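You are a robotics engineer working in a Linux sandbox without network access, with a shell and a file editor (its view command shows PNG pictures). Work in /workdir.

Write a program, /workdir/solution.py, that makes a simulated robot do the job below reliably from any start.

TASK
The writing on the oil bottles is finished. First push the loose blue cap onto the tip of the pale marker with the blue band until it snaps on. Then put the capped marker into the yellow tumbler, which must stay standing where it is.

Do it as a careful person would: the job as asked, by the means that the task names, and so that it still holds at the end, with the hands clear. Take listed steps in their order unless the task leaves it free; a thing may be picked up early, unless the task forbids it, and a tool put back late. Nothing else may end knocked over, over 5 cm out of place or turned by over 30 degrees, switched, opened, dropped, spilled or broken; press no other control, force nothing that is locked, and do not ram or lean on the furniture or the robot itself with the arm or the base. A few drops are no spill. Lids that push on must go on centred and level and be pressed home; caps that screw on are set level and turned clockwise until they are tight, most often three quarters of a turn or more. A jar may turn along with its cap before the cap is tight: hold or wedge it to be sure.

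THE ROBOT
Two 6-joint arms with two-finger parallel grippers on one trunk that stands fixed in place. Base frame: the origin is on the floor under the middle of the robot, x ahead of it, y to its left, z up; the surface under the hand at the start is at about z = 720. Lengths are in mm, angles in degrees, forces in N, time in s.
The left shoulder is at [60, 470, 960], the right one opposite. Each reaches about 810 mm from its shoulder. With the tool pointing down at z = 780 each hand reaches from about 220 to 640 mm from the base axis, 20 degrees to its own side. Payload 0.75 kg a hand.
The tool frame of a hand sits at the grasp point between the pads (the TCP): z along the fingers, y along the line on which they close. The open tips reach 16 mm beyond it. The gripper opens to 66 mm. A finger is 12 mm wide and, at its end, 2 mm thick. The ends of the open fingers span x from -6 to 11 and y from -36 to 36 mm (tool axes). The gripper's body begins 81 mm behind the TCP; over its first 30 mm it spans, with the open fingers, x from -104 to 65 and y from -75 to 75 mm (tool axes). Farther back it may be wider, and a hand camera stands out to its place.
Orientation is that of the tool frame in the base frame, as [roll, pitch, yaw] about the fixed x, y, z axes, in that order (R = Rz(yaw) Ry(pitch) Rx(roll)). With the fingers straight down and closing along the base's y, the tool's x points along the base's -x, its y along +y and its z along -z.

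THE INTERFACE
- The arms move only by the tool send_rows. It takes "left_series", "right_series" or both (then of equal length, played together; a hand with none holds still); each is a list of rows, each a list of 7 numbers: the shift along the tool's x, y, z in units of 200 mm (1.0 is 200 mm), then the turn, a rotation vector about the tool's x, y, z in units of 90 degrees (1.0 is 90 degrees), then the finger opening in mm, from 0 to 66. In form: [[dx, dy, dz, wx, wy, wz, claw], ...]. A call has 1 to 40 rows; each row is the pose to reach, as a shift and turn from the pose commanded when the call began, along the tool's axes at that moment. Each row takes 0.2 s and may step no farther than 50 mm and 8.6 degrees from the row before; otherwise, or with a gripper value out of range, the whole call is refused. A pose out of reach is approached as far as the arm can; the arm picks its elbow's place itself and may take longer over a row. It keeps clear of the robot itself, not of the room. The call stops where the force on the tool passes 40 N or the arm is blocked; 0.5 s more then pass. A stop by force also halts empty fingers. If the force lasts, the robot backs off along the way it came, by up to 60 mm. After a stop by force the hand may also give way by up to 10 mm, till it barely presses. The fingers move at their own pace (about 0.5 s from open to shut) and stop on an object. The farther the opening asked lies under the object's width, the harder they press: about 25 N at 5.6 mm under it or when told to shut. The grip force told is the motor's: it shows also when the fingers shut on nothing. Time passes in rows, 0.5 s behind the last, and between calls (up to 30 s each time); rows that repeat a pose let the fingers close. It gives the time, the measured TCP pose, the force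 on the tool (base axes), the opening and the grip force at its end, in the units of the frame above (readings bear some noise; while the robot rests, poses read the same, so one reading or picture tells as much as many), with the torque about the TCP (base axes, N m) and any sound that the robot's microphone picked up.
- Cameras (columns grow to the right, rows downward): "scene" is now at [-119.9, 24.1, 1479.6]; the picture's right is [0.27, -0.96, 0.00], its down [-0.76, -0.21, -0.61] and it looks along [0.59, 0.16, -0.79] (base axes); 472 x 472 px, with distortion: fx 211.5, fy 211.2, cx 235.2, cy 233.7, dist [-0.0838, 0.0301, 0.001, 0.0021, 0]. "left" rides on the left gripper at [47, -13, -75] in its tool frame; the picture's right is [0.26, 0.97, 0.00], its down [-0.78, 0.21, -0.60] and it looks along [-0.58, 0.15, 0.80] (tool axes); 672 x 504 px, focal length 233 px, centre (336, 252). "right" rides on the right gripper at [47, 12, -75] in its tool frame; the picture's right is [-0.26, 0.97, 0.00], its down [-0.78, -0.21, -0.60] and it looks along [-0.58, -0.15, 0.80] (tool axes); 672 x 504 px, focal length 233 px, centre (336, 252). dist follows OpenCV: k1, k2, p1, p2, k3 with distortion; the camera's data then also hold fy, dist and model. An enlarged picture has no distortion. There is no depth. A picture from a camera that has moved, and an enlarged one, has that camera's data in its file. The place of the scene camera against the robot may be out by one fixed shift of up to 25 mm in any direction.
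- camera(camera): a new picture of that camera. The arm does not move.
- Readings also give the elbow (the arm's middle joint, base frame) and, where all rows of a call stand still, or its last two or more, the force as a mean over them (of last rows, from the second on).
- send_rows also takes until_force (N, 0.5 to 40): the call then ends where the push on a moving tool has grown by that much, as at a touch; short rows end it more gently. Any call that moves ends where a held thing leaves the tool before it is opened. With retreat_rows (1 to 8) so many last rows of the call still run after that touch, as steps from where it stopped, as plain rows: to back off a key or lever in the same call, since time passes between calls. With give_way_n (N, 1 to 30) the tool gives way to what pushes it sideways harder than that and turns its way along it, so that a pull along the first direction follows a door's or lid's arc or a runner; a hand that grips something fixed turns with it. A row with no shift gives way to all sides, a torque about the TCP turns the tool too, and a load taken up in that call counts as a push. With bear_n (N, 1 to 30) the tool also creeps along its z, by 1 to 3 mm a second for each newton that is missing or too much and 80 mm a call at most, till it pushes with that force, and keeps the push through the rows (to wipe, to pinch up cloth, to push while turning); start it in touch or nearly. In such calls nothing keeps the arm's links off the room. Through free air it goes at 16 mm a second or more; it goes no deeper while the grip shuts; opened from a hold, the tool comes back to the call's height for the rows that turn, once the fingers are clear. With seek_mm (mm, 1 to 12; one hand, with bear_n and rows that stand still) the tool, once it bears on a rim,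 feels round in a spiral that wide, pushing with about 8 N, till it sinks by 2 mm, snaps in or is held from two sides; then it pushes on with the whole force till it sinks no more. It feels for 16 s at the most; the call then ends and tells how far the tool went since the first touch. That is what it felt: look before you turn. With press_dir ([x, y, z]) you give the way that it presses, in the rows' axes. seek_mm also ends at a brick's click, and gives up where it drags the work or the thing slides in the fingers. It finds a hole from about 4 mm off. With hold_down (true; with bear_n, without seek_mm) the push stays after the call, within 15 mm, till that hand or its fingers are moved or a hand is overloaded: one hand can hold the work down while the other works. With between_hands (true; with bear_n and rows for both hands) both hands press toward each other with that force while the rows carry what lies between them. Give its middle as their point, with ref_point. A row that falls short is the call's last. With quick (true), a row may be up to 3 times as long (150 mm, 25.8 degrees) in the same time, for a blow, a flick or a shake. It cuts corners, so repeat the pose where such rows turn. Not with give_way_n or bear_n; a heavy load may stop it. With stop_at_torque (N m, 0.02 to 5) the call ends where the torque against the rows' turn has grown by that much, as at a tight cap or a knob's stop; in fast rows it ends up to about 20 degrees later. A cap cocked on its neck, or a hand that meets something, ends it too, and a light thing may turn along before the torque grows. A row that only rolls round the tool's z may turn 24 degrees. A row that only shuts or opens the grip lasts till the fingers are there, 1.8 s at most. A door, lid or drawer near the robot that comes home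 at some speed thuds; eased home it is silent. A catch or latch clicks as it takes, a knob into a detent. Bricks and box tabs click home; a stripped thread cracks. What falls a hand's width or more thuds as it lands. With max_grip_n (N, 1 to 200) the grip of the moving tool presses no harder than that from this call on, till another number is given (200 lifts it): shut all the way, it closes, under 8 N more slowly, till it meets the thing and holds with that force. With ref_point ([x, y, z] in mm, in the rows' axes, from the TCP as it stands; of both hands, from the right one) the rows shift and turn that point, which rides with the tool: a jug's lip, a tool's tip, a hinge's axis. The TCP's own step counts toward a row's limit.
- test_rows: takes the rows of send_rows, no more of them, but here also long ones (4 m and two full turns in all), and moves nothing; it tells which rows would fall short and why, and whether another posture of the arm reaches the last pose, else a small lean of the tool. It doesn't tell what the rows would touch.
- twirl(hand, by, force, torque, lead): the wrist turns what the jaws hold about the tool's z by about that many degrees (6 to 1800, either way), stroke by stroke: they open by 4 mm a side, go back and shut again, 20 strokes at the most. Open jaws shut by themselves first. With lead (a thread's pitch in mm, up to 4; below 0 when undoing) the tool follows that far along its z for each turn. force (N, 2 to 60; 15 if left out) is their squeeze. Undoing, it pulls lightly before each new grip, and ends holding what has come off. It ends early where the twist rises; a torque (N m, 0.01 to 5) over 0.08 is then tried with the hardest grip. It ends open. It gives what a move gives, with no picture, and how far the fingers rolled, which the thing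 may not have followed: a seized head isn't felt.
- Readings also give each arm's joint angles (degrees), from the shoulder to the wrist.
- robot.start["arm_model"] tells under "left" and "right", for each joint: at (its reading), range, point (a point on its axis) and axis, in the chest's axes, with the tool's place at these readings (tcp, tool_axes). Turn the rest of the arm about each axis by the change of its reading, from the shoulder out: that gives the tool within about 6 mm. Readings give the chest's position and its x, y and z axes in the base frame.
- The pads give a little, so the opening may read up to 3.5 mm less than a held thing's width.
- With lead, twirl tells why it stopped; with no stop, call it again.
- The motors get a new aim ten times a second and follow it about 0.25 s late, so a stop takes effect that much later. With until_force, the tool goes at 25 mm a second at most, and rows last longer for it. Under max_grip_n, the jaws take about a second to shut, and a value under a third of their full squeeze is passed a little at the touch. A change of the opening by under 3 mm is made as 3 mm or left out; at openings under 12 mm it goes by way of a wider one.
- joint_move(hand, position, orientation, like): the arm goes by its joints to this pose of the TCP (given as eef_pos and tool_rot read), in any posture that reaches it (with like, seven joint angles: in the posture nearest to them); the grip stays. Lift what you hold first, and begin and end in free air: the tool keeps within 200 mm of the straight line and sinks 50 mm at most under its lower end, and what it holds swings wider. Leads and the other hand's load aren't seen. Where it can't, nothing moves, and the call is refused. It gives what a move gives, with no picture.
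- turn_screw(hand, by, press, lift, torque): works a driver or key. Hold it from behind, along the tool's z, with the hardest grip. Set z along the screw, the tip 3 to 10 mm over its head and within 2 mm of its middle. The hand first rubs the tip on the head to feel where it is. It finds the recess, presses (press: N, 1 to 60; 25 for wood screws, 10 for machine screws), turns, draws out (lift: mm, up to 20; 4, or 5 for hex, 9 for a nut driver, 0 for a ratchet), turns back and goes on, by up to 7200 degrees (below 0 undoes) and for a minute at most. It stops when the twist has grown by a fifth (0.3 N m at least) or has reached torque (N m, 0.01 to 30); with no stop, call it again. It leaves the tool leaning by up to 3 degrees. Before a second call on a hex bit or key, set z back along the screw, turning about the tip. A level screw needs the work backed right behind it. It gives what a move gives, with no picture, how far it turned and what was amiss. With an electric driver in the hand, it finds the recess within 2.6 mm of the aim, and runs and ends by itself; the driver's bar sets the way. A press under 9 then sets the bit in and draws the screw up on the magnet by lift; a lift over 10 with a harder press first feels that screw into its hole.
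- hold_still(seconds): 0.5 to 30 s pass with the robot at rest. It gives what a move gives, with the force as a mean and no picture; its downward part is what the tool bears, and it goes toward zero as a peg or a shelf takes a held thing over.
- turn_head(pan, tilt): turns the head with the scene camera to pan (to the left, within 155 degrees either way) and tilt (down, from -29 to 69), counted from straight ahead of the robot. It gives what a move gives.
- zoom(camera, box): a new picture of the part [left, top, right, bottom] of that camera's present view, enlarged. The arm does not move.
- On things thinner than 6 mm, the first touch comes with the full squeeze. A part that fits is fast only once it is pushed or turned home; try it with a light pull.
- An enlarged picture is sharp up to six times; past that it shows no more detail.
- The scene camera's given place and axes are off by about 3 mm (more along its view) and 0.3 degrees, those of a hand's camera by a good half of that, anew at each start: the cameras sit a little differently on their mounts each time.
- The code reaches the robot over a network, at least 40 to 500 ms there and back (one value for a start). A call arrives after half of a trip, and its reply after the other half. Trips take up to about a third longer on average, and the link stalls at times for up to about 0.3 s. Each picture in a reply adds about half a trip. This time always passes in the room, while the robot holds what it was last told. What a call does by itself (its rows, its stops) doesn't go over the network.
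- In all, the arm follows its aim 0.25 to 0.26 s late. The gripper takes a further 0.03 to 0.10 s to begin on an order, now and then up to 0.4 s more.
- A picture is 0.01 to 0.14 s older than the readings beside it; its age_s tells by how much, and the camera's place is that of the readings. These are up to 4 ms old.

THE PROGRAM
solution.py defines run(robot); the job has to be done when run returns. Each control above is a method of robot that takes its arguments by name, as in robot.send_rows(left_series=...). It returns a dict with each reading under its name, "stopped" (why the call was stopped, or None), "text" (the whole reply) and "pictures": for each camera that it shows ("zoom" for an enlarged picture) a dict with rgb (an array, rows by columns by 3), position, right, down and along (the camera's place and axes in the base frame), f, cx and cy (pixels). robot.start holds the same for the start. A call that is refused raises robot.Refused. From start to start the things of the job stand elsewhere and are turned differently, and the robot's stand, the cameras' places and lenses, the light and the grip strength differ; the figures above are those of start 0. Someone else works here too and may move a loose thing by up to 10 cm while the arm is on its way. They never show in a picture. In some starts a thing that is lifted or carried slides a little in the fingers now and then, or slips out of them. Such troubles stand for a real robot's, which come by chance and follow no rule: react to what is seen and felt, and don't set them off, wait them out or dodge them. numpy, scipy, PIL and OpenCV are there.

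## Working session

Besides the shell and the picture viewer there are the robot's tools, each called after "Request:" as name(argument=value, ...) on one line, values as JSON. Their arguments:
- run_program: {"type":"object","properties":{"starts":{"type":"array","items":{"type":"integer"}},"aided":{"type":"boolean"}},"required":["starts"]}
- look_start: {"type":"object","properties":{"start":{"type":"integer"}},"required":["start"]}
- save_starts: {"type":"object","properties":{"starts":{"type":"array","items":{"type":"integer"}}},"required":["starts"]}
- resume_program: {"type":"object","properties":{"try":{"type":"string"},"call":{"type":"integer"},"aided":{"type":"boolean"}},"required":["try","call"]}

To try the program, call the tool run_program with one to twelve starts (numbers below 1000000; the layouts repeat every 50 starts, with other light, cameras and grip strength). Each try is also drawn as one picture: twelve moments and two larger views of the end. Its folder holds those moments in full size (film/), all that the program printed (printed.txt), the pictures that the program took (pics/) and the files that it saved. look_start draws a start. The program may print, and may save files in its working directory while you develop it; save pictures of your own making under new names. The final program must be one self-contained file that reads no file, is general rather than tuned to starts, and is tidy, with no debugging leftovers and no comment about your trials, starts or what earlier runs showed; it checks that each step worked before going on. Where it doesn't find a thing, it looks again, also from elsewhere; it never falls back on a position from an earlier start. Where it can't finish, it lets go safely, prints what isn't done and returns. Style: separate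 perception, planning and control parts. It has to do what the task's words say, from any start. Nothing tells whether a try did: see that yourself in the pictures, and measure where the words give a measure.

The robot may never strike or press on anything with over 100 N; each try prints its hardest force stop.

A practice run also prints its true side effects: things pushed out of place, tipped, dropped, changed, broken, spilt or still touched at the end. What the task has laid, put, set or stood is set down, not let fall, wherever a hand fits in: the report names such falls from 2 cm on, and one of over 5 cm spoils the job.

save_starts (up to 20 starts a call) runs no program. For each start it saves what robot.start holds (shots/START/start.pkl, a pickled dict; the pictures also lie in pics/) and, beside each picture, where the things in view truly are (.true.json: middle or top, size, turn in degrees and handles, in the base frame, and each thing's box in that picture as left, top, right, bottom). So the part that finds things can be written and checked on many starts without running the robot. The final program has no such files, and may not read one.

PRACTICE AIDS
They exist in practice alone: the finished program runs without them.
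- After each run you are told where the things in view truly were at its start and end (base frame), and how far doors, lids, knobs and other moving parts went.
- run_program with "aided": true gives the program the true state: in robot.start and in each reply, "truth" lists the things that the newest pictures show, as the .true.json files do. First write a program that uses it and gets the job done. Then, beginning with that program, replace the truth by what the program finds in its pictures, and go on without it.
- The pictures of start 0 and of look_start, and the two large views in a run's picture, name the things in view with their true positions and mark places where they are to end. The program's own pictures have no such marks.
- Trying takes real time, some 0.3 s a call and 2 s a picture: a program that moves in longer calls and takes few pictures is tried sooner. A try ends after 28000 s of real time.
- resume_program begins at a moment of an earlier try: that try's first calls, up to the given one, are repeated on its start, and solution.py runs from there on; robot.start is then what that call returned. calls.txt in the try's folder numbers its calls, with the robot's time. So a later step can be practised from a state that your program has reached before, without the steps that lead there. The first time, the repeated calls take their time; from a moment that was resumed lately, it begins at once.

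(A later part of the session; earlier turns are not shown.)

View /workdir/tmp/a.png

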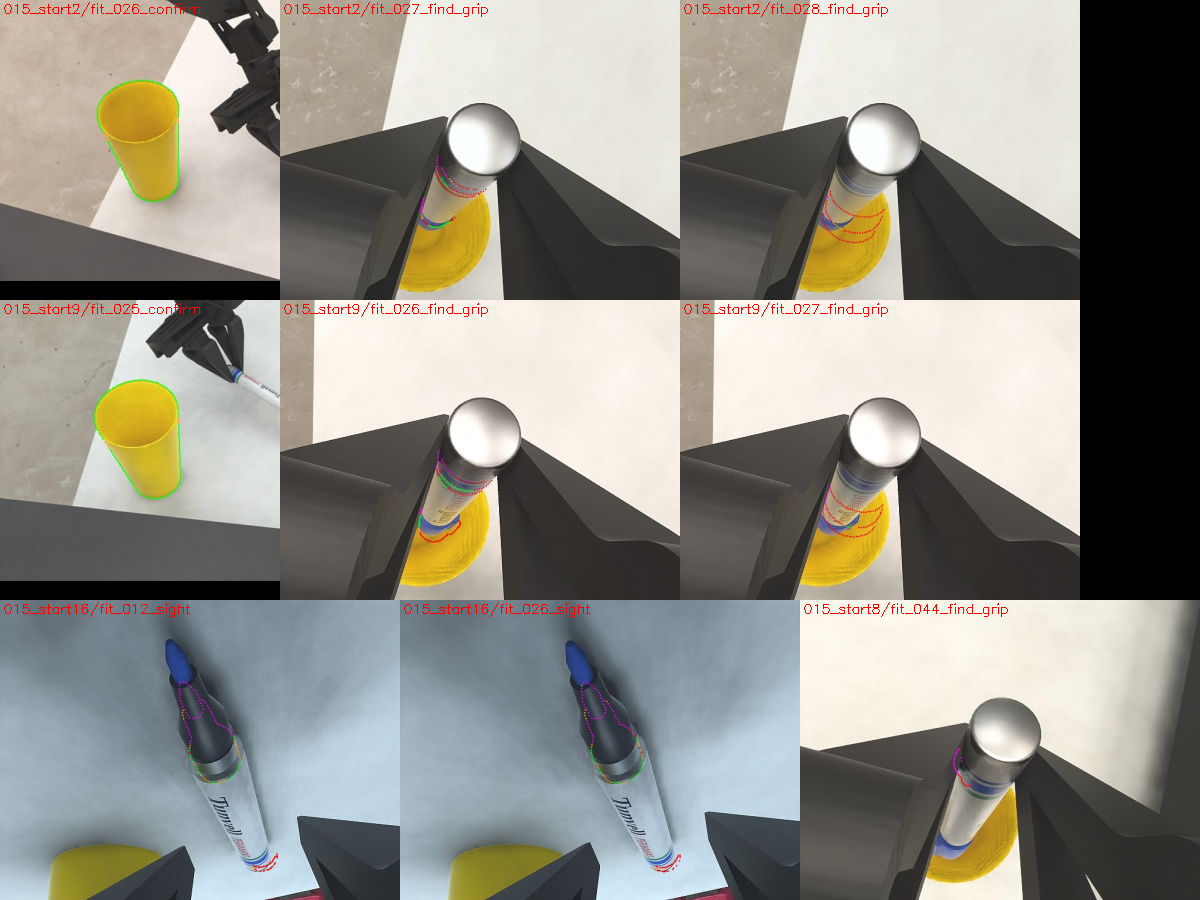

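```bash
cd /workdir; ls; wc -l src/*; cat build.sh; cat src/a_geometry.py
```

```text
__pycache__
build.sh
build0.sh
calls.py
dev.py
lib0.py
mkresume.py
pics
runs
shots
show.py
solution.py
src
src_v1
src_v2a
start0
tmp
  230 src/a_geometry.py
  536 src/b_perception.py
  376 src/c_planning.py
  197 src/d_control.py
   70 src/debug.py
  430 src/e_task.py
 1839 total
# build.sh [debug files...]
cd /workdir; cat src/a_geometry.py src/b_perception.py src/c_planning.py src/d_control.py src/e_task.py "$@" > solution.py; python -m py_compile solution.py
"""Cap the marker, then stand it in the yellow tumbler.

The left hand stands the marker on its rear end; the right hand slips the cap over the nib and presses
it home with its fingertips. The left hand lays the marker down, takes it by its end and stows it.

Lengths are in mm, angles in degrees, forces in N. A pose is a 4 x 4 matrix. The things are bodies
of revolution; the z axis of a thing's pose is its axis.
"""
import itertools
from dataclasses import dataclass

import cv2
import numpy as np
from scipy import ndimage
from scipy.spatial.transform import Rotation

# ======================================================================================
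# Geometry and the shapes of the things
# ======================================================================================

X, Y, Z = np.eye(3)
TABLE_Z = 720.0


def unit(v):
    return np.asarray(v, float) / np.linalg.norm(v)


def turn(axis, degrees):
    return Rotation.from_rotvec(unit(axis) * degrees, degrees=True).as_matrix()


def angle_between(a, b):
    return float(np.degrees(np.arccos(np.clip(unit(a) @ unit(b), -1, 1))))


def pose(rotation=np.eye(3), position=(0, 0, 0)):
    result = np.eye(4)
    result[:3, :3], result[:3, 3] = rotation, position
    return result


def pose_along(position, axis, side=None):
    """The pose with its z along `axis` and its x as near to `side` as can be."""
    z = unit(axis)
    side = np.eye(3)[np.argmin(np.abs(z))] if side is None else side
    y = unit(np.cross(z, side))
    return pose(np.column_stack([np.cross(y, z), y, z]), position)


def inverse(t):
    return pose(t[:3, :3].T, -t[:3, :3].T @ t[:3, 3])


def apply(t, points):
    return np.asarray(points, float) @ t[:3, :3].T + t[:3, 3]


def shifted(t, shift):
    return pose(t[:3, :3], t[:3, 3] + shift)


def twist(step):
    """The pose for a shift and a rotation vector, six numbers."""
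    return pose(Rotation.from_rotvec(step[3:], degrees=True).as_matrix(), step[:3])


def step_between(a, b):
    """Shift and rotation vector from pose a to pose b, in the axes of a."""
    d = inverse(a) @ b
    return np.r_[d[:3, 3], Rotation.from_matrix(d[:3, :3]).as_rotvec(degrees=True)]


def on_axis(t, along):
    return t[:3, 3] + along * t[:3, 2]


def heading(degrees):
    return turn(Z, degrees) @ X


def leaning(tilt, way):
    """The upward direction, tilted toward a heading."""
    return turn(np.cross(Z, heading(way)), tilt) @ Z


def aligned(t, axis):
    """The pose t, turned the shortest way so that its z lies along `axis`."""
    return pose(turn(np.cross(t[:3, 2], axis) + 1e-9, angle_between(t[:3, 2], axis)) @ t[:3, :3], t[:3, 3])


def along(distance):
    return pose(position=distance * Z)


def spun(degrees):
    return pose(turn(Z, degrees))


@dataclass(frozen=True)
class Part:
    """A convex part of one colour: rings (place on the axis, radius), set off along x by `offset`."""
    colour: str
    rings: tuple
    offset: float = 0.0


@dataclass(frozen=True)
class Shape:
    name: str
    parts: tuple
    start: float
    end: float
    radius: float

    @property
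    def middle(self):
        return (self.start + self.end) / 2

    @property
    def has_clip(self):
        return any(part.offset for part in self.parts)


def band(colour, start, end, radius=8.9):
    return Part(colour, ((start, radius), (end, radius)))


def cap_parts(top):
    return (Part("blue", ((top, 8.4), (top + 1.2, 8.9), (top + CAP_LENGTH, 9.5))),
            Part("blue", ((top + 2, 2.2), (top + 27, 2.2)), offset=9.9))


# The marker's axis runs from its nib to its rear end, the cap's from its top to its mouth.
MARKER_LENGTH, COLLAR, CAP_LENGTH = 130.0, 25.7, 36.0
SEATED = COLLAR - CAP_LENGTH        # where the top of a seated cap lies on the marker's axis
TIP = (Part("blue", ((0, 0.7), (3, 2), (6.8, 2))), Part("dark", ((6.8, 3.1), (14, 3.8))),
       Part("dark", ((14, 3.8), (18.7, 6.45), (COLLAR, 6.45))))
BARREL = (band("pale", COLLAR, 31.0, 6.95), band("pale", 31.0, 103.3), band("green", 103.3, 106.3),
          band("pale", 106.3, 108.2), band("blue", 108.2, 114.2), band("pale", 114.2, 116.0),
          band("blue", 116.0, 117.4), band("pale", 117.4, MARKER_LENGTH))
BLUE_BAND = 111.2
MARKER = Shape("marker", TIP + BARREL, 0, MARKER_LENGTH, 9.0)
CAP = Shape("cap", cap_parts(0), 0, CAP_LENGTH, 9.5)
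LOOSELY_CAPPED = Shape("loosely capped marker", cap_parts(SEATED - 1) + BARREL, SEATED - 1, MARKER_LENGTH, 9.3)
CAPPED = Shape("capped marker", cap_parts(SEATED) + BARREL, SEATED, MARKER_LENGTH, 9.3)
TUMBLER_HEIGHT, TUMBLER_FLOOR, TUMBLER_FOOT, TUMBLER_RIM = 141.0, 4.0, 30.3, 46.0
TUMBLER = Shape("tumbler", (Part("yellow", ((0, TUMBLER_FOOT), (TUMBLER_HEIGHT, TUMBLER_RIM))),),
                0, TUMBLER_HEIGHT, TUMBLER_RIM)


def lying(shape, middle, direction):
    """The pose of a thing that lies on the table."""
    axis = heading(direction)
    return pose_along(np.r_[middle[:2], TABLE_Z + shape.radius] - shape.middle * axis, axis, Z)


def standing(shape, spot):
    """The pose of the tumbler on its foot, or of the cap on its mouth."""
    if shape is CAP:
        return pose_along(np.r_[spot[:2], TABLE_Z + CAP_LENGTH], -Z)
    return pose(position=np.r_[spot[:2], TABLE_Z])


def is_upright(place):
    return abs(place[2, 2]) > 0.7


def thing_spheres(shape, place):
    """Spheres (x, y, z, radius) that cover a thing."""
    places = np.linspace(shape.start + 6, shape.end - 6, int((shape.end - shape.start) / 15) + 1)
    return np.array([np.r_[on_axis(place, s), shape.radius] for s in places])


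class Kinematics:
    """An arm with a turning base, two pitch joints and a spherical wrist, elbow up."""

    def __init__(self, model, chest):
        points = np.array(model["point"], float)
        self.shoulder = points[1] + chest
        self.upper, self.fore, self.hand = (np.linalg.norm(a - b) for a, b in (
            (points[3], points[1]), (points[5], points[3]), (np.array(model["tcp"]), points[5])))
        upper = points[3] - points[1]
        self.crook = np.degrees(np.arctan2(np.hypot(*upper[:2]), upper[2])) - model["at"][1]
        self.limits = np.array(model["range"], float)[[0, 1, 3, 4, 5, 6]]
        self.limits[4, 0] = 0       # the wrist stays bent one way, clear of its singular posture

    def frames(self, q):
        """Elbow, wrist and tool pose for joint angles."""
        base = turn(Z, q[0])
        elbow = self.shoulder + self.upper * base @ turn(Y, q[1] + self.crook) @ Z
        forearm = base @ turn(Y, q[1] + q[2])
        wrist = elbow + self.fore * forearm @ Z
        tool = forearm @ Rotation.from_euler("ZYZ", q[3:], degrees=True).as_matrix()
        return elbow, wrist, pose(tool, wrist + self.hand * tool @ Z)

    def true_pose(self, q, offsets):
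        """The tool pose for joint readings that are out by six angles and a shift."""
        return shifted(self.frames(q + offsets[:6])[2], offsets[6:])

    def solve(self, tool):
        """Joint angles for a tool pose, or None out of reach."""
        to_wrist = on_axis(tool, -self.hand) - self.shoulder
        distance = np.linalg.norm(to_wrist)
        if not 60 < distance < self.upper + self.fore:
            return None
        rise = np.arctan2(np.hypot(*to_wrist[:2]), to_wrist[2])
        spread = self.upper ** 2 - self.fore ** 2
        upper = np.degrees(rise - np.arccos((distance ** 2 + spread) / (2 * distance * self.upper)))
        fore = np.degrees(rise + np.arccos((distance ** 2 - spread) / (2 * distance * self.fore)))
        base = np.degrees(np.arctan2(to_wrist[1], to_wrist[0]))
        w = (turn(Z, base) @ turn(Y, fore)).T @ tool[:3, :3]
        wrist = np.degrees([np.arctan2(w[1, 2], w[0, 2]), np.arccos(np.clip(w[2, 2], -1, 1)),
                            np.arctan2(w[2, 1], -w[2, 0])])
        return np.r_[base, upper - self.crook, fore - upper + self.crook, wrist]

    def slack(self, q):
        """How far, in degrees, a posture is from joint limits, full stretch and a straight wrist."""
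        if q is None:
            return -90.0
        return float(min(np.min(q - self.limits[:, 0]), np.min(self.limits[:, 1] - q),
                         q[2] - self.crook - 8, q[4] - 10))


class Trouble(Exception):
    """A step did not work out."""


class NoWay(Trouble):
    """No plan was found for a step, as things lie and are held."""
```

```bash
cd /workdir; cat src/b_perception.py
```

```text
# ======================================================================================
# Perception
# ======================================================================================

class Unknown:
    """A pose to be fitted: a guess, and how far it may be out in its own axes."""

    def __init__(self, guess, shift=0.0, tilt=0.0):
        self.guess, self.step = guess, np.zeros(6)
        self.spread = np.r_[np.broadcast_to(shift, 3), np.broadcast_to(tilt, 3)].astype(float)
        self.unknowns = [self]

    @property
    def pose(self):
        return self.guess @ twist(self.step)


class Offsets:
    """What an arm's readings are out by, to be fitted: six joint angles and a shift against the scene camera."""

    def __init__(self, mean, covariance):
        self.mean, self.root = mean, np.linalg.cholesky(covariance)
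        self.step, self.spread, self.doubt = np.zeros(9), np.ones(9), np.eye(9)

    @property
    def values(self):
        return self.mean + self.root @ self.step

    @property
    def covariance(self):
        return self.root @ self.doubt @ self.root.T


class ToolPose:
    """The true pose of a tool at some joint readings, while the arm's offsets are being fitted."""

    def __init__(self, arm, q, offsets):
        self.arm, self.q, self.offsets, self.unknowns = arm, q, offsets, [offsets]

    @property
    def pose(self):
        return self.arm.true_pose(self.q, self.offsets.values)


class Chain:
    """A product of fixed poses and of poses that are being fitted."""

    def __init__(self, *links):
        self.links = links

    @property
    def pose(self):
        result = np.eye(4)
        for link in self.links:
            result = result @ (link if isinstance(link, np.ndarray) else link.pose)
        return result

    @property
    def unknowns(self):
        return [u for link in self.links for u in getattr(link, "unknowns", [])]


def resting(shape, place, shift, swing):
    """A thing that may slide and swing on the table."""
    spot = pose(position=on_axis(place, shape.middle))
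    swing = 0 if is_upright(place) else swing
    return Chain(Unknown(spot, (shift, shift, 0.3), (0.3, 0.3, swing)), inverse(spot) @ place,
                 Unknown(np.eye(4), 0, (0, 0, 10 * shape.has_clip)))


def gripped(shape, grip, shift, tilt):
    """A thing that may slide and swivel between the pads, in the tool frame."""
    pads = pose(position=8 * Z)
    return Chain(Unknown(pads, (shift, min(shift, 1.5), shift), (min(tilt, 3), tilt, min(tilt, 3))),
                 inverse(pads) @ grip, Unknown(np.eye(4), 0, (0, 0, 10 * shape.has_clip)))


def camera_pose(picture):
    axes = np.column_stack([picture["right"], picture["down"], picture["along"]])
    return pose(Rotation.from_matrix(axes).as_matrix(), picture["position"])


def white_of(rgb):
    """The colour of the white table: that of the bright, nearly grey pixels."""
    pixels = rgb.reshape(-1, 3).astype(float)
    grey = pixels[np.ptp(pixels, axis=1) < 0.25 * pixels.max(axis=1)]
    light = grey.sum(axis=1)
    return np.median(grey[light >= np.percentile(light, 92)], axis=0)


def sample(image, pixels, order=1):
    return ndimage.map_coordinates(image, [pixels[..., 1] - 0.5, pixels[..., 0] - 0.5],
                                   order=order, mode="nearest")


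class View:
    """A picture without distortion, its camera, and maps of how strongly it shows each colour."""

    def __init__(self, picture, white, camera):
        self.camera, self.pose = camera, camera.pose
        self.f, self.centre = picture["f"], np.array([picture["cx"], picture["cy"]], float)
        self.rgb = picture["rgb"]
        self.size = np.array(self.rgb.shape[1::-1])
        smooth = cv2.GaussianBlur(self.rgb.astype(np.float32), (0, 0), 0.7)
        r, g, b = cv2.split(smooth / white.astype(np.float32))
        self.light, self.tint = (r + g + b) / 3, np.ptp([r, g, b], axis=0)
        self.strength = {"blue": np.maximum(b - np.maximum(r, g), 0),
                         "green": np.maximum(g - np.maximum(r, b), 0) * 2,
                         "yellow": np.maximum(np.minimum(r, g) - b, 0)}
        self.mask = {colour: s > 0.06 + 0.14 * self.light for colour, s in self.strength.items()}
        self.strength["dark"] = np.maximum(0.7 - self.light, 0)
        self.mask["dark"] = (self.light < 0.42) & ~self.mask["blue"]

    def project(self, points, eye=None):
        local = apply(inverse(self.pose if eye is None else eye), points)
        return self.centre + self.f * local[..., :2] / np.maximum(local[..., 2:], 1.0)

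    def at_height(self, pixel, z):
        ray = self.pose[:3, :3] @ np.r_[(np.asarray(pixel) - self.centre) / self.f, 1]
        return self.pose[:3, 3] + ray * (z - self.pose[2, 3]) / min(ray[2], -1e-3)

    def scale(self, point):
        """Pixels per mm at a point."""
        return self.f / max((point - self.pose[:3, 3]) @ self.pose[:3, 2], 20.0)

    def inside(self, pixels, margin=0):
        return np.all((pixels >= margin) & (pixels <= self.size - margin), axis=-1)

    def blobs(self, colour, height):
        """Where the patches of a colour lie at a height, and their areas in square mm; largest first."""
        _, _, stats, centres = cv2.connectedComponentsWithStats(self.mask[colour].astype(np.uint8))
        spots = [self.at_height(centre + 0.5, height) for centre in centres[1:]]
        areas = [n / self.scale(spot) ** 2 for n, spot in zip(stats[1:, cv2.CC_STAT_AREA], spots)]
        return sorted(zip(spots, areas), key=lambda blob: -blob[1])


CIRCLE = np.array([heading(a) for a in np.arange(0, 360, 7.5)])


def paint(view, things):
    """Draw the parts of (shape, pose) things from far to near.

    Gives the picture of part numbers and, for each part, its thing's number, its colour and the
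    corners of its outline in the thing's frame and in the picture.
    """
    order = []
    for number, (shape, place) in enumerate(things):
        eye = apply(inverse(place), view.pose[:3, 3])
        for part in shape.parts:
            beside = max(part.rings[0][0] - eye[2], eye[2] - part.rings[-1][0])
            order.append((np.linalg.norm(eye - shape.middle * Z), beside, number, part))
    canvas, drawn = np.full(view.size[::-1], -1, np.int32), []
    for _, _, number, part in sorted(order, key=lambda entry: entry[:2], reverse=True):
        local = np.vstack([r * CIRCLE + [part.offset, 0, s] for s, r in part.rings])
        pixels = view.project(apply(things[number][1], local))
        if np.abs(pixels).max() < 2e4:
            hull = cv2.convexHull(pixels.astype(np.float32), returnPoints=False).ravel()
            cv2.fillConvexPoly(canvas, np.round((pixels[hull] - 0.5) * 16).astype(np.int32),
                               len(drawn), shift=4)
            drawn.append((number, part.colour, local[hull], pixels[hull]))
    return canvas, drawn


def best_shift(view, shape, place, reach):
    """The shift in pixels, of up to `reach` mm, that best lays a thing's colours on the picture's.

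    Also gives how well they then match, up to 1.
    """
    canvas, drawn = paint(view, [(shape, place)])
    colours = np.array([colour for _, colour, _, _ in drawn] + ["none"])
    rows, columns = np.nonzero(canvas >= 0)
    if len(rows) < 12:
        return np.zeros(2), 0.0
    scale = view.scale(on_axis(place, shape.middle))
    rim, far = int(max(2, 2 * scale)), int(np.clip(reach * scale, 2, 250))
    top, left = max(rows.min() - rim, 0), max(columns.min() - rim, 0)
    patch = canvas[top:rows.max() + rim + 1, left:columns.max() + rim + 1]
    score, total = np.zeros((2 * far + 1,) * 2), 1e-6
    for colour in sorted(set(colours) - {"pale", "green", "none"}):
        body = (colours == colour)[patch].astype(np.float32)
        if body.sum() < 3:
            continue
        around = cv2.dilate(body, np.ones((2 * rim + 1,) * 2)) - body
        seen = np.pad(view.mask[colour], far)[top:top + len(patch) + 2 * far,
                                              left:left + patch.shape[1] + 2 * far]
        weight = 0.5 if colour == "dark" else 1.0
        score += weight * cv2.matchTemplate(seen.astype(np.float32),
                                            body / body.sum() - around / max(around.sum(), 1), cv2.TM_CCORR)
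        total += weight
    distance = np.hypot(*(np.indices(score.shape) - far)) / far
    row, column = np.unravel_index(np.argmax(score * (1 - 0.1 * distance ** 2)), score.shape)
    return np.array([column, row], float) - far, float(score[row, column] / total)


@dataclass
class Edge:
    """Points on the visible outline of a coloured part, and how far outward the picture shows them."""
    thing: int
    colour: str
    local: np.ndarray
    pixels: np.ndarray
    normals: np.ndarray
    scale: float
    offsets: np.ndarray = None
    found: np.ndarray = None
    hidden: np.ndarray = None


def outline(view, things):
    canvas, drawn = paint(view, things)
    colours = np.array([colour for _, colour, _, _ in drawn] + ["none"])
    edges = []
    for index, (number, colour, local, corners) in enumerate(drawn):
        if colour == "pale":
            continue
        place = things[number][1]
        scale = view.scale(apply(place, local.mean(axis=0)))
        closed, closed_local = np.vstack([corners, corners[:1]]), np.vstack([local, local[:1]])
        run = np.r_[0, np.cumsum(np.linalg.norm(np.diff(closed, axis=0), axis=1))]
        at = np.arange(0, run[-1], max(2.0, 0.7 * scale, run[-1] / 200))
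        side = np.minimum(np.searchsorted(run, at, side="right") - 1, len(corners) - 1)
        points = np.column_stack([np.interp(at, run, column) for column in closed_local.T])
        pixels = view.project(apply(place, points))
        forward = closed[side + 1] - closed[side]
        normals = forward[:, ::-1] * [1, -1] / np.maximum(np.linalg.norm(forward, axis=1), 1e-6)[:, None]
        inner, outer = (sample(canvas, pixels + k * normals, order=0) for k in (-1.2, 1.8))
        keep = view.inside(pixels, 3) & (inner == index) & (outer < index) & (colours[outer] != colour)
        if keep.any():
            edges.append(Edge(number, colour, points[keep], pixels[keep], normals[keep], scale))
    return edges


def match_edge(view, edge, reach):
    """Look up to `reach` mm across the outline for the step from the part's colour to another.

    A step to something dark inside the outline is no evidence, since a finger may cover the part there.
    """
    width = max(1.5, 0.35 * edge.scale)
    limit = max(reach * edge.scale, 2.5)
    offsets = np.linspace(-limit, limit, 2 * int(min(2 * limit, 60)) + 1)
    points = edge.pixels[:, None] + offsets[None, :, None] * edge.normals[:, None]
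    across = width * edge.normals[:, None]
    inner, outer = (sample(view.strength[edge.colour], points + k * across) for k in (-1, 1))
    step = np.where(view.inside(points, 2) & (outer < 0.6 * inner), inner - outer, 0)
    best = np.argmax(step * (1 - 0.5 * (offsets / limit) ** 2), axis=1)
    height = step[np.arange(len(best)), best]
    near = np.abs(offsets[None] - offsets[best][:, None]) <= 1.5 * width
    weights = np.maximum(step - 0.6 * height[:, None], 0) * near + 1e-9
    edge.offsets = (weights * offsets).sum(axis=1) / weights.sum(axis=1)
    beyond = edge.pixels + (edge.offsets + 1.5 * width)[:, None] * edge.normals
    uncovered = (sample(view.light, beyond) > 0.36) | (edge.offsets > -0.5 - 0.2 * edge.scale)
    edge.found = (height > 0.08) & uncovered
    edge.hidden = ~edge.found & (sample(view.light, edge.pixels + 1.5 * across[:, 0]) < 0.42)


def rough_match(view, number, shape, place, reach):
    """The place of a whole thing in a picture, as an Edge of one point taken in two directions."""
    shift, score = best_shift(view, shape, place, reach)
    middle = on_axis(place, shape.middle)
    normals = np.tile(np.eye(2), (10, 1))
    return Edge(number, "none", np.tile(shape.middle * Z, (20, 1)), np.tile(view.project(middle), (20, 1)),
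                normals, 5 * view.scale(middle), normals @ shift, np.full(20, score > 0.3))


@dataclass
class Quality:
    """For each view and thing: the outline points that agree with the picture, and those that don't."""
    agree: np.ndarray
    differ: np.ndarray

    def share(self, thing, view=slice(None)):
        agree = self.agree[view, thing].sum()
        return agree / max(agree + self.differ[view, thing].sum(), 1)

    def good(self, thing, view=slice(None)):
        return self.agree[view, thing].sum() >= 20 and self.share(thing, view) > 0.45

    def bad(self, thing, view=slice(None)):
        """Whether the thing is plainly not there, rather than hidden."""
        return self.differ[view, thing].sum() >= 30 and self.share(thing, view) < 0.3


def fit(views, things, search=0, reaches=(5, 4, 3, 2, 1.2, 0.8)):
    """Adjust all unknown poses till the outlines of the (shape, Chain) things lie on the pictures' edges.

    With `search`, each thing is first looked for as a whole, that many mm around.
    """
    chains = [view.camera for view in views] + [chain for _, chain in things]
    unknowns = {id(u): u for chain in chains for u in chain.unknowns}.values()
    free = [(u, k) for u in unknowns for k in np.nonzero(u.spread)[0]]

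    def placed():
        for view in views:
            view.pose = view.camera.pose
        return [(shape, chain.pose) for shape, chain in things]

    def match(reach):
        now = placed()
        found = [outline(view, now) for view in views]
        for view, edges in zip(views, found):
            for edge in edges:
                match_edge(view, edge, reach)
        return found

    def misses(found):
        now, out = placed(), [np.zeros(0)]
        for view, edges in zip(views, found):
            for e in edges:
                moved = view.project(apply(now[e.thing][1], e.local)) - e.pixels
                out.append((((moved * e.normals).sum(axis=1) - e.offsets) / (0.5 + 0.1 * e.scale))[e.found])
        return np.concatenate(out)

    def adjust(found, softness):
        now = misses(found)
        slopes = np.zeros((len(now), len(free)))
        for column, (u, k) in enumerate(free):
            u.step[k] += 0.01
            slopes[:, column] = (misses(found) - now) / 0.01 * u.spread[k]
            u.step[k] -= 0.01
        before = np.array([u.step[k] / u.spread[k] for u, k in free])
        change = np.zeros(len(free))
        for soft in softness * np.array([4, 2, 1.2, 1.2, 1.2]):
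            weighted = slopes.T * 0.1 / (1 + ((now + slopes @ change) / soft) ** 2) ** 2
            doubt = np.linalg.inv(weighted @ slopes + np.eye(len(free)))
            change = -doubt @ (weighted @ now + before)
        for (u, k), amount in zip(free, change):
            u.step[k] += amount * u.spread[k]
        for u in unknowns:
            own = [column for column, (owner, _) in enumerate(free) if owner is u]
            u.doubt = doubt[np.ix_(own, own)]

    if search:
        for reach in (search, search / 2):
            now = placed()
            adjust([[rough_match(view, n, *thing, reach) for n, thing in enumerate(now)] for view in views],
                   reach / 3)
    for reach in reaches:
        adjust(match(reach), reach)

    quality = Quality(*np.zeros((2, len(views), len(things))))
    for row, edges in enumerate(match(1.5)):
        for e in edges:
            close = e.found & (np.abs(e.offsets) < 0.8 + 0.3 * e.scale)
            quality.agree[row, e.thing] += close.sum()
            quality.differ[row, e.thing] += np.sum(~close & ~e.hidden)
    return quality


def turned_to_clip(views, shape, place):
    """The pose, spun about its axis so that the cap's clip covers the most blue and the least else."""
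    if not shape.has_clip:
        return place

    def cover(candidate):
        total = 0.0
        for view in views:
            canvas, drawn = paint(view, [(shape, candidate)])
            blue = np.array([colour == "blue" for _, colour, _, _ in drawn] + [False])[canvas]
            seen = view.mask["blue"][blue]
            total += (seen.sum() - np.sum(~seen & ~view.mask["dark"][blue])) / view.scale(place[:3, 3]) ** 2
        return total

    return max((place @ spun(a) for a in sorted(range(-180, 180, 15), key=abs)), key=cover)


def centred(grip):
    """A thing's pose in the tool frame, after the closing pads have brought its axis into their middle."""
    return pose(aligned(grip, grip[:3, 2] * [1, 0, 1])[:3, :3], grip[:3, 3] * [1, 0, 1])


def find_grip(view, shape, tool, before):
    """How a thing lies in the fingers, where it may have slid and swivelled since `before`.

    Gives the share of its outline that is seen there, 0 if it isn't found, and its pose in the tool frame.
    """
    pads = pose(position=8 * Z)
    changes = sorted(itertools.product((0, -12, 12, -25, 25, -40, 40, -60, 60), (0, -7, 7, -15, 15)),
                     key=lambda change: abs(change[0]) / 2 + abs(change[1]))
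    guesses = [pads @ pose(turn(Y, swivel)) @ inverse(pads) @ before @ along(slide) for swivel, slide in changes]

    def likely():
        yield guesses[0]
        yield from sorted(guesses[1:], key=lambda guess: -best_shift(view, shape, tool @ guess, 4)[1])[:4]

    most, best = 0.0, before
    for guess in likely():
        chain = gripped(shape, guess, 4, 8)
        quality = fit([view], [(shape, Chain(tool, chain))], search=8)
        if quality.good(0) and quality.share(0) > most:
            most, best = quality.share(0), chain.pose
        if most > 0.62:
            break
    return most, best


def resting_guesses(shape, view, pixel):
    """The poses in which a thing may rest on the table with its main patch of colour at a pixel."""
    if shape is TUMBLER:
        return [standing(shape, view.at_height(pixel, TABLE_Z + 0.55 * TUMBLER_HEIGHT))]
    spot = view.at_height(pixel, TABLE_Z + shape.radius)
    if shape is CAP:
        return ([standing(shape, view.at_height(pixel, TABLE_Z + CAP.middle))]
                + [lying(shape, spot, a) for a in range(0, 180, 15)])
    return [lying(shape, spot - (BLUE_BAND - shape.middle) * heading(a), a) for a in range(0, 360, 4)]


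class Camera:
    """One of the robot's cameras, for enlarged pictures."""

    def __init__(self, robot, name):
        self.robot, self.name = robot, name
        self.whole = robot.start["pictures"][name]
        self.white = white_of(self.whole["rgb"])
        self.size = np.array(self.whole["rgb"].shape[1::-1], float)

    def pixels(self, eye, spheres, margin):
        """The corners of squares round some spheres, with `margin` mm to spare, in the whole picture."""
        p, local = self.whole, apply(inverse(eye), spheres[:, :3])
        depth, half = np.maximum(local[:, 2:], 30.0), spheres[:, 3:] + margin
        flat = np.clip(np.vstack([(local[:, :2] + k * half) / depth for k in (-1, 1)]), -1.5, 1.5)
        lens = np.array([[p["f"], 0, p["cx"]], [0, p.get("fy", p["f"]), p["cy"]], [0, 0, 1]], float)
        return cv2.projectPoints(np.c_[flat, np.ones(len(flat))], np.zeros(3), np.zeros(3), lens,
                                 np.asarray(p.get("dist", np.zeros(5)), float))[0][:, 0]

    def takes_in(self, eye, spheres):
        pixels = self.pixels(eye, spheres, 0)
        return np.all((0 < pixels) & (pixels < self.size), axis=1).mean() > 0.6

    def picture(self, eye, spheres, margin):
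        """A picture of the part of the view that holds some spheres."""
        pixels = np.clip(self.pixels(eye, spheres, margin), 0, self.size)
        low, high = pixels.min(axis=0), pixels.max(axis=0)
        half = self.size / 2 * np.clip(np.max((high - low) / self.size), 1 / 6, 0.96)
        middle = np.clip((low + high) / 2, half, self.size - half)
        box = [int(v) for v in np.r_[middle - half, middle + half]]
        return self.robot.zoom(camera=self.name, box=box)["pictures"]["zoom"]


WORK_AREA = np.array([[130.0, -450.0], [680.0, 440.0]])
OVER_WORK_AREA = np.array([(x, y, TABLE_Z + z, 0) for x, y in itertools.product(*WORK_AREA.T) for z in (0, 150)])
PATCH = {TUMBLER: ("yellow", 80, 2000, 20000), CAP: ("blue", 14, 100, 1400),    # colour, height, area limits
         **dict.fromkeys((MARKER, LOOSELY_CAPPED, CAPPED), ("blue", 12, 20, 330))}


def search_table(look, wide, shapes):
    """Find one of some shapes with the same main patch on the table: (shape, pose) or None."""
    colour, height, least, most = PATCH[shapes[0]]
    spots = [spot for spot, area in wide.blobs(colour, TABLE_Z + height)
             if least < area < most and np.all((WORK_AREA[0] < spot[:2]) & (spot[:2] < WORK_AREA[1]))]
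    for spot in spots[:4]:
        view = look(np.array([np.r_[spot, 0]]), shapes[0].end - shapes[0].start)
        near = min(view.blobs(colour, TABLE_Z + height) or [(spot, 0)],
                   key=lambda blob: np.linalg.norm(blob[0] - spot) + 50 * (blob[1] < least))[0]
        results = []
        for shape in shapes:
            guesses = resting_guesses(shape, view, view.project(near))
            guesses.sort(key=lambda guess: -best_shift(view, shape, guess, 5)[1])
            for guess in guesses[:3]:
                chain = resting(shape, guess, 10, 8)
                fit([view], [(shape, chain)], search=12, reaches=(4, 3, 2))
                chain = resting(shape, turned_to_clip([view], shape, chain.pose), 5, 5)
                quality = fit([view], [(shape, chain)], reaches=(2, 1.2, 0.8))
                match = best_shift(view, shape, chain.pose, 1)[1]
                if quality.share(0) > 0.45 and match > 0.45:
                    results.append((quality.share(0) + match, shape, chain.pose))
        if results:
            return max(results, key=lambda result: result[0])[1:]
    return None


def blue_in_tumbler(view, tumbler):
    """The area, in square mm, of blue that is seen through the tumbler's mouth."""
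    middle = on_axis(tumbler, TUMBLER_HEIGHT)
    mouth = np.zeros(view.size[::-1], np.uint8)
    cv2.fillConvexPoly(mouth, view.project(middle + TUMBLER_RIM * CIRCLE).astype(np.int32), 1)
    return np.sum(view.mask["blue"] & (mouth > 0)) / view.scale(middle) ** 2


class Table:
    """What rests where on the table, as the scene camera sees it."""

    def __init__(self, robot):
        self.camera = Camera(robot, "scene")
        self.height = Unknown(np.eye(4))        # by how much the camera is higher than it is said to be
        self.eye = camera_pose(self.camera.whole)
        self.places = {}

    def look(self, spheres, margin):
        picture = self.camera.picture(self.height.pose @ self.eye, spheres, margin)
        return View(picture, self.camera.white, Chain(self.height, camera_pose(picture)))

    def search(self, kinds, looker):
        """Look over the table for kinds of things, each a tuple of shapes, with the scene's or a hand's camera."""
        wide = kinds and looker.look(OVER_WORK_AREA, 10)
        found = [search_table(looker.look, wide, shapes) for shapes in kinds]
        self.places.update(filter(None, found))
        return all(found)

    def confirm(self, shape):
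        """Look at a thing again, where it was and else all over; tells whether it is seen.

        It is struck off if it is plainly gone rather than hidden.
        """
        place = self.places[shape]
        chain = resting(shape, place, 10, 5)
        quality = fit([self.look(thing_spheres(shape, place), 20)], [(shape, chain)], search=10)
        if quality.good(0):
            self.places[shape] = chain.pose
            return True
        if quality.bad(0):
            del self.places[shape]
        return self.search([(shape,)], self)

    def gauge(self):
        """Find the camera's height from the things' sizes."""
        views = [self.look(thing_spheres(shape, place), 25) for shape, place in self.places.items()]
        things = [(shape, resting(shape, place, 20, 3)) for shape, place in self.places.items()]
        self.height.spread[2] = 15
        quality = fit(views, things, reaches=(3, 3, 2, 2, 1.2, 1.2, 0.8))
        self.height.spread[2] = 0
        if all(quality.good(n) for n in range(len(things))):
            self.places = {shape: chain.pose for shape, chain in things}
        else:
            self.height.step[2] = 0

    def bare_spots(self):
        """Points on and about the line from the marker to the cap where the table is seen to be bare."""
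        view = self.look(OVER_WORK_AREA, 10)
        line = np.linspace(*(on_axis(self.places[shape], shape.middle)[:2] for shape in (MARKER, CAP)), 5)
        spots = [spot + [x, 0] for spot in line for x in (-45, 45, 90, 135)]
        disc = np.vstack([radius * CIRCLE for radius in (15, 30, 45)])
        pixels = view.project(np.c_[spots, np.full(len(spots), TABLE_Z)][:, None] + disc)
        bare = (sample(view.light, pixels) > 0.5) & (sample(view.tint, pixels) < 0.15)
        return list(line) + [spot for spot, share in zip(spots, bare.mean(axis=1)) if share > 0.75]
```

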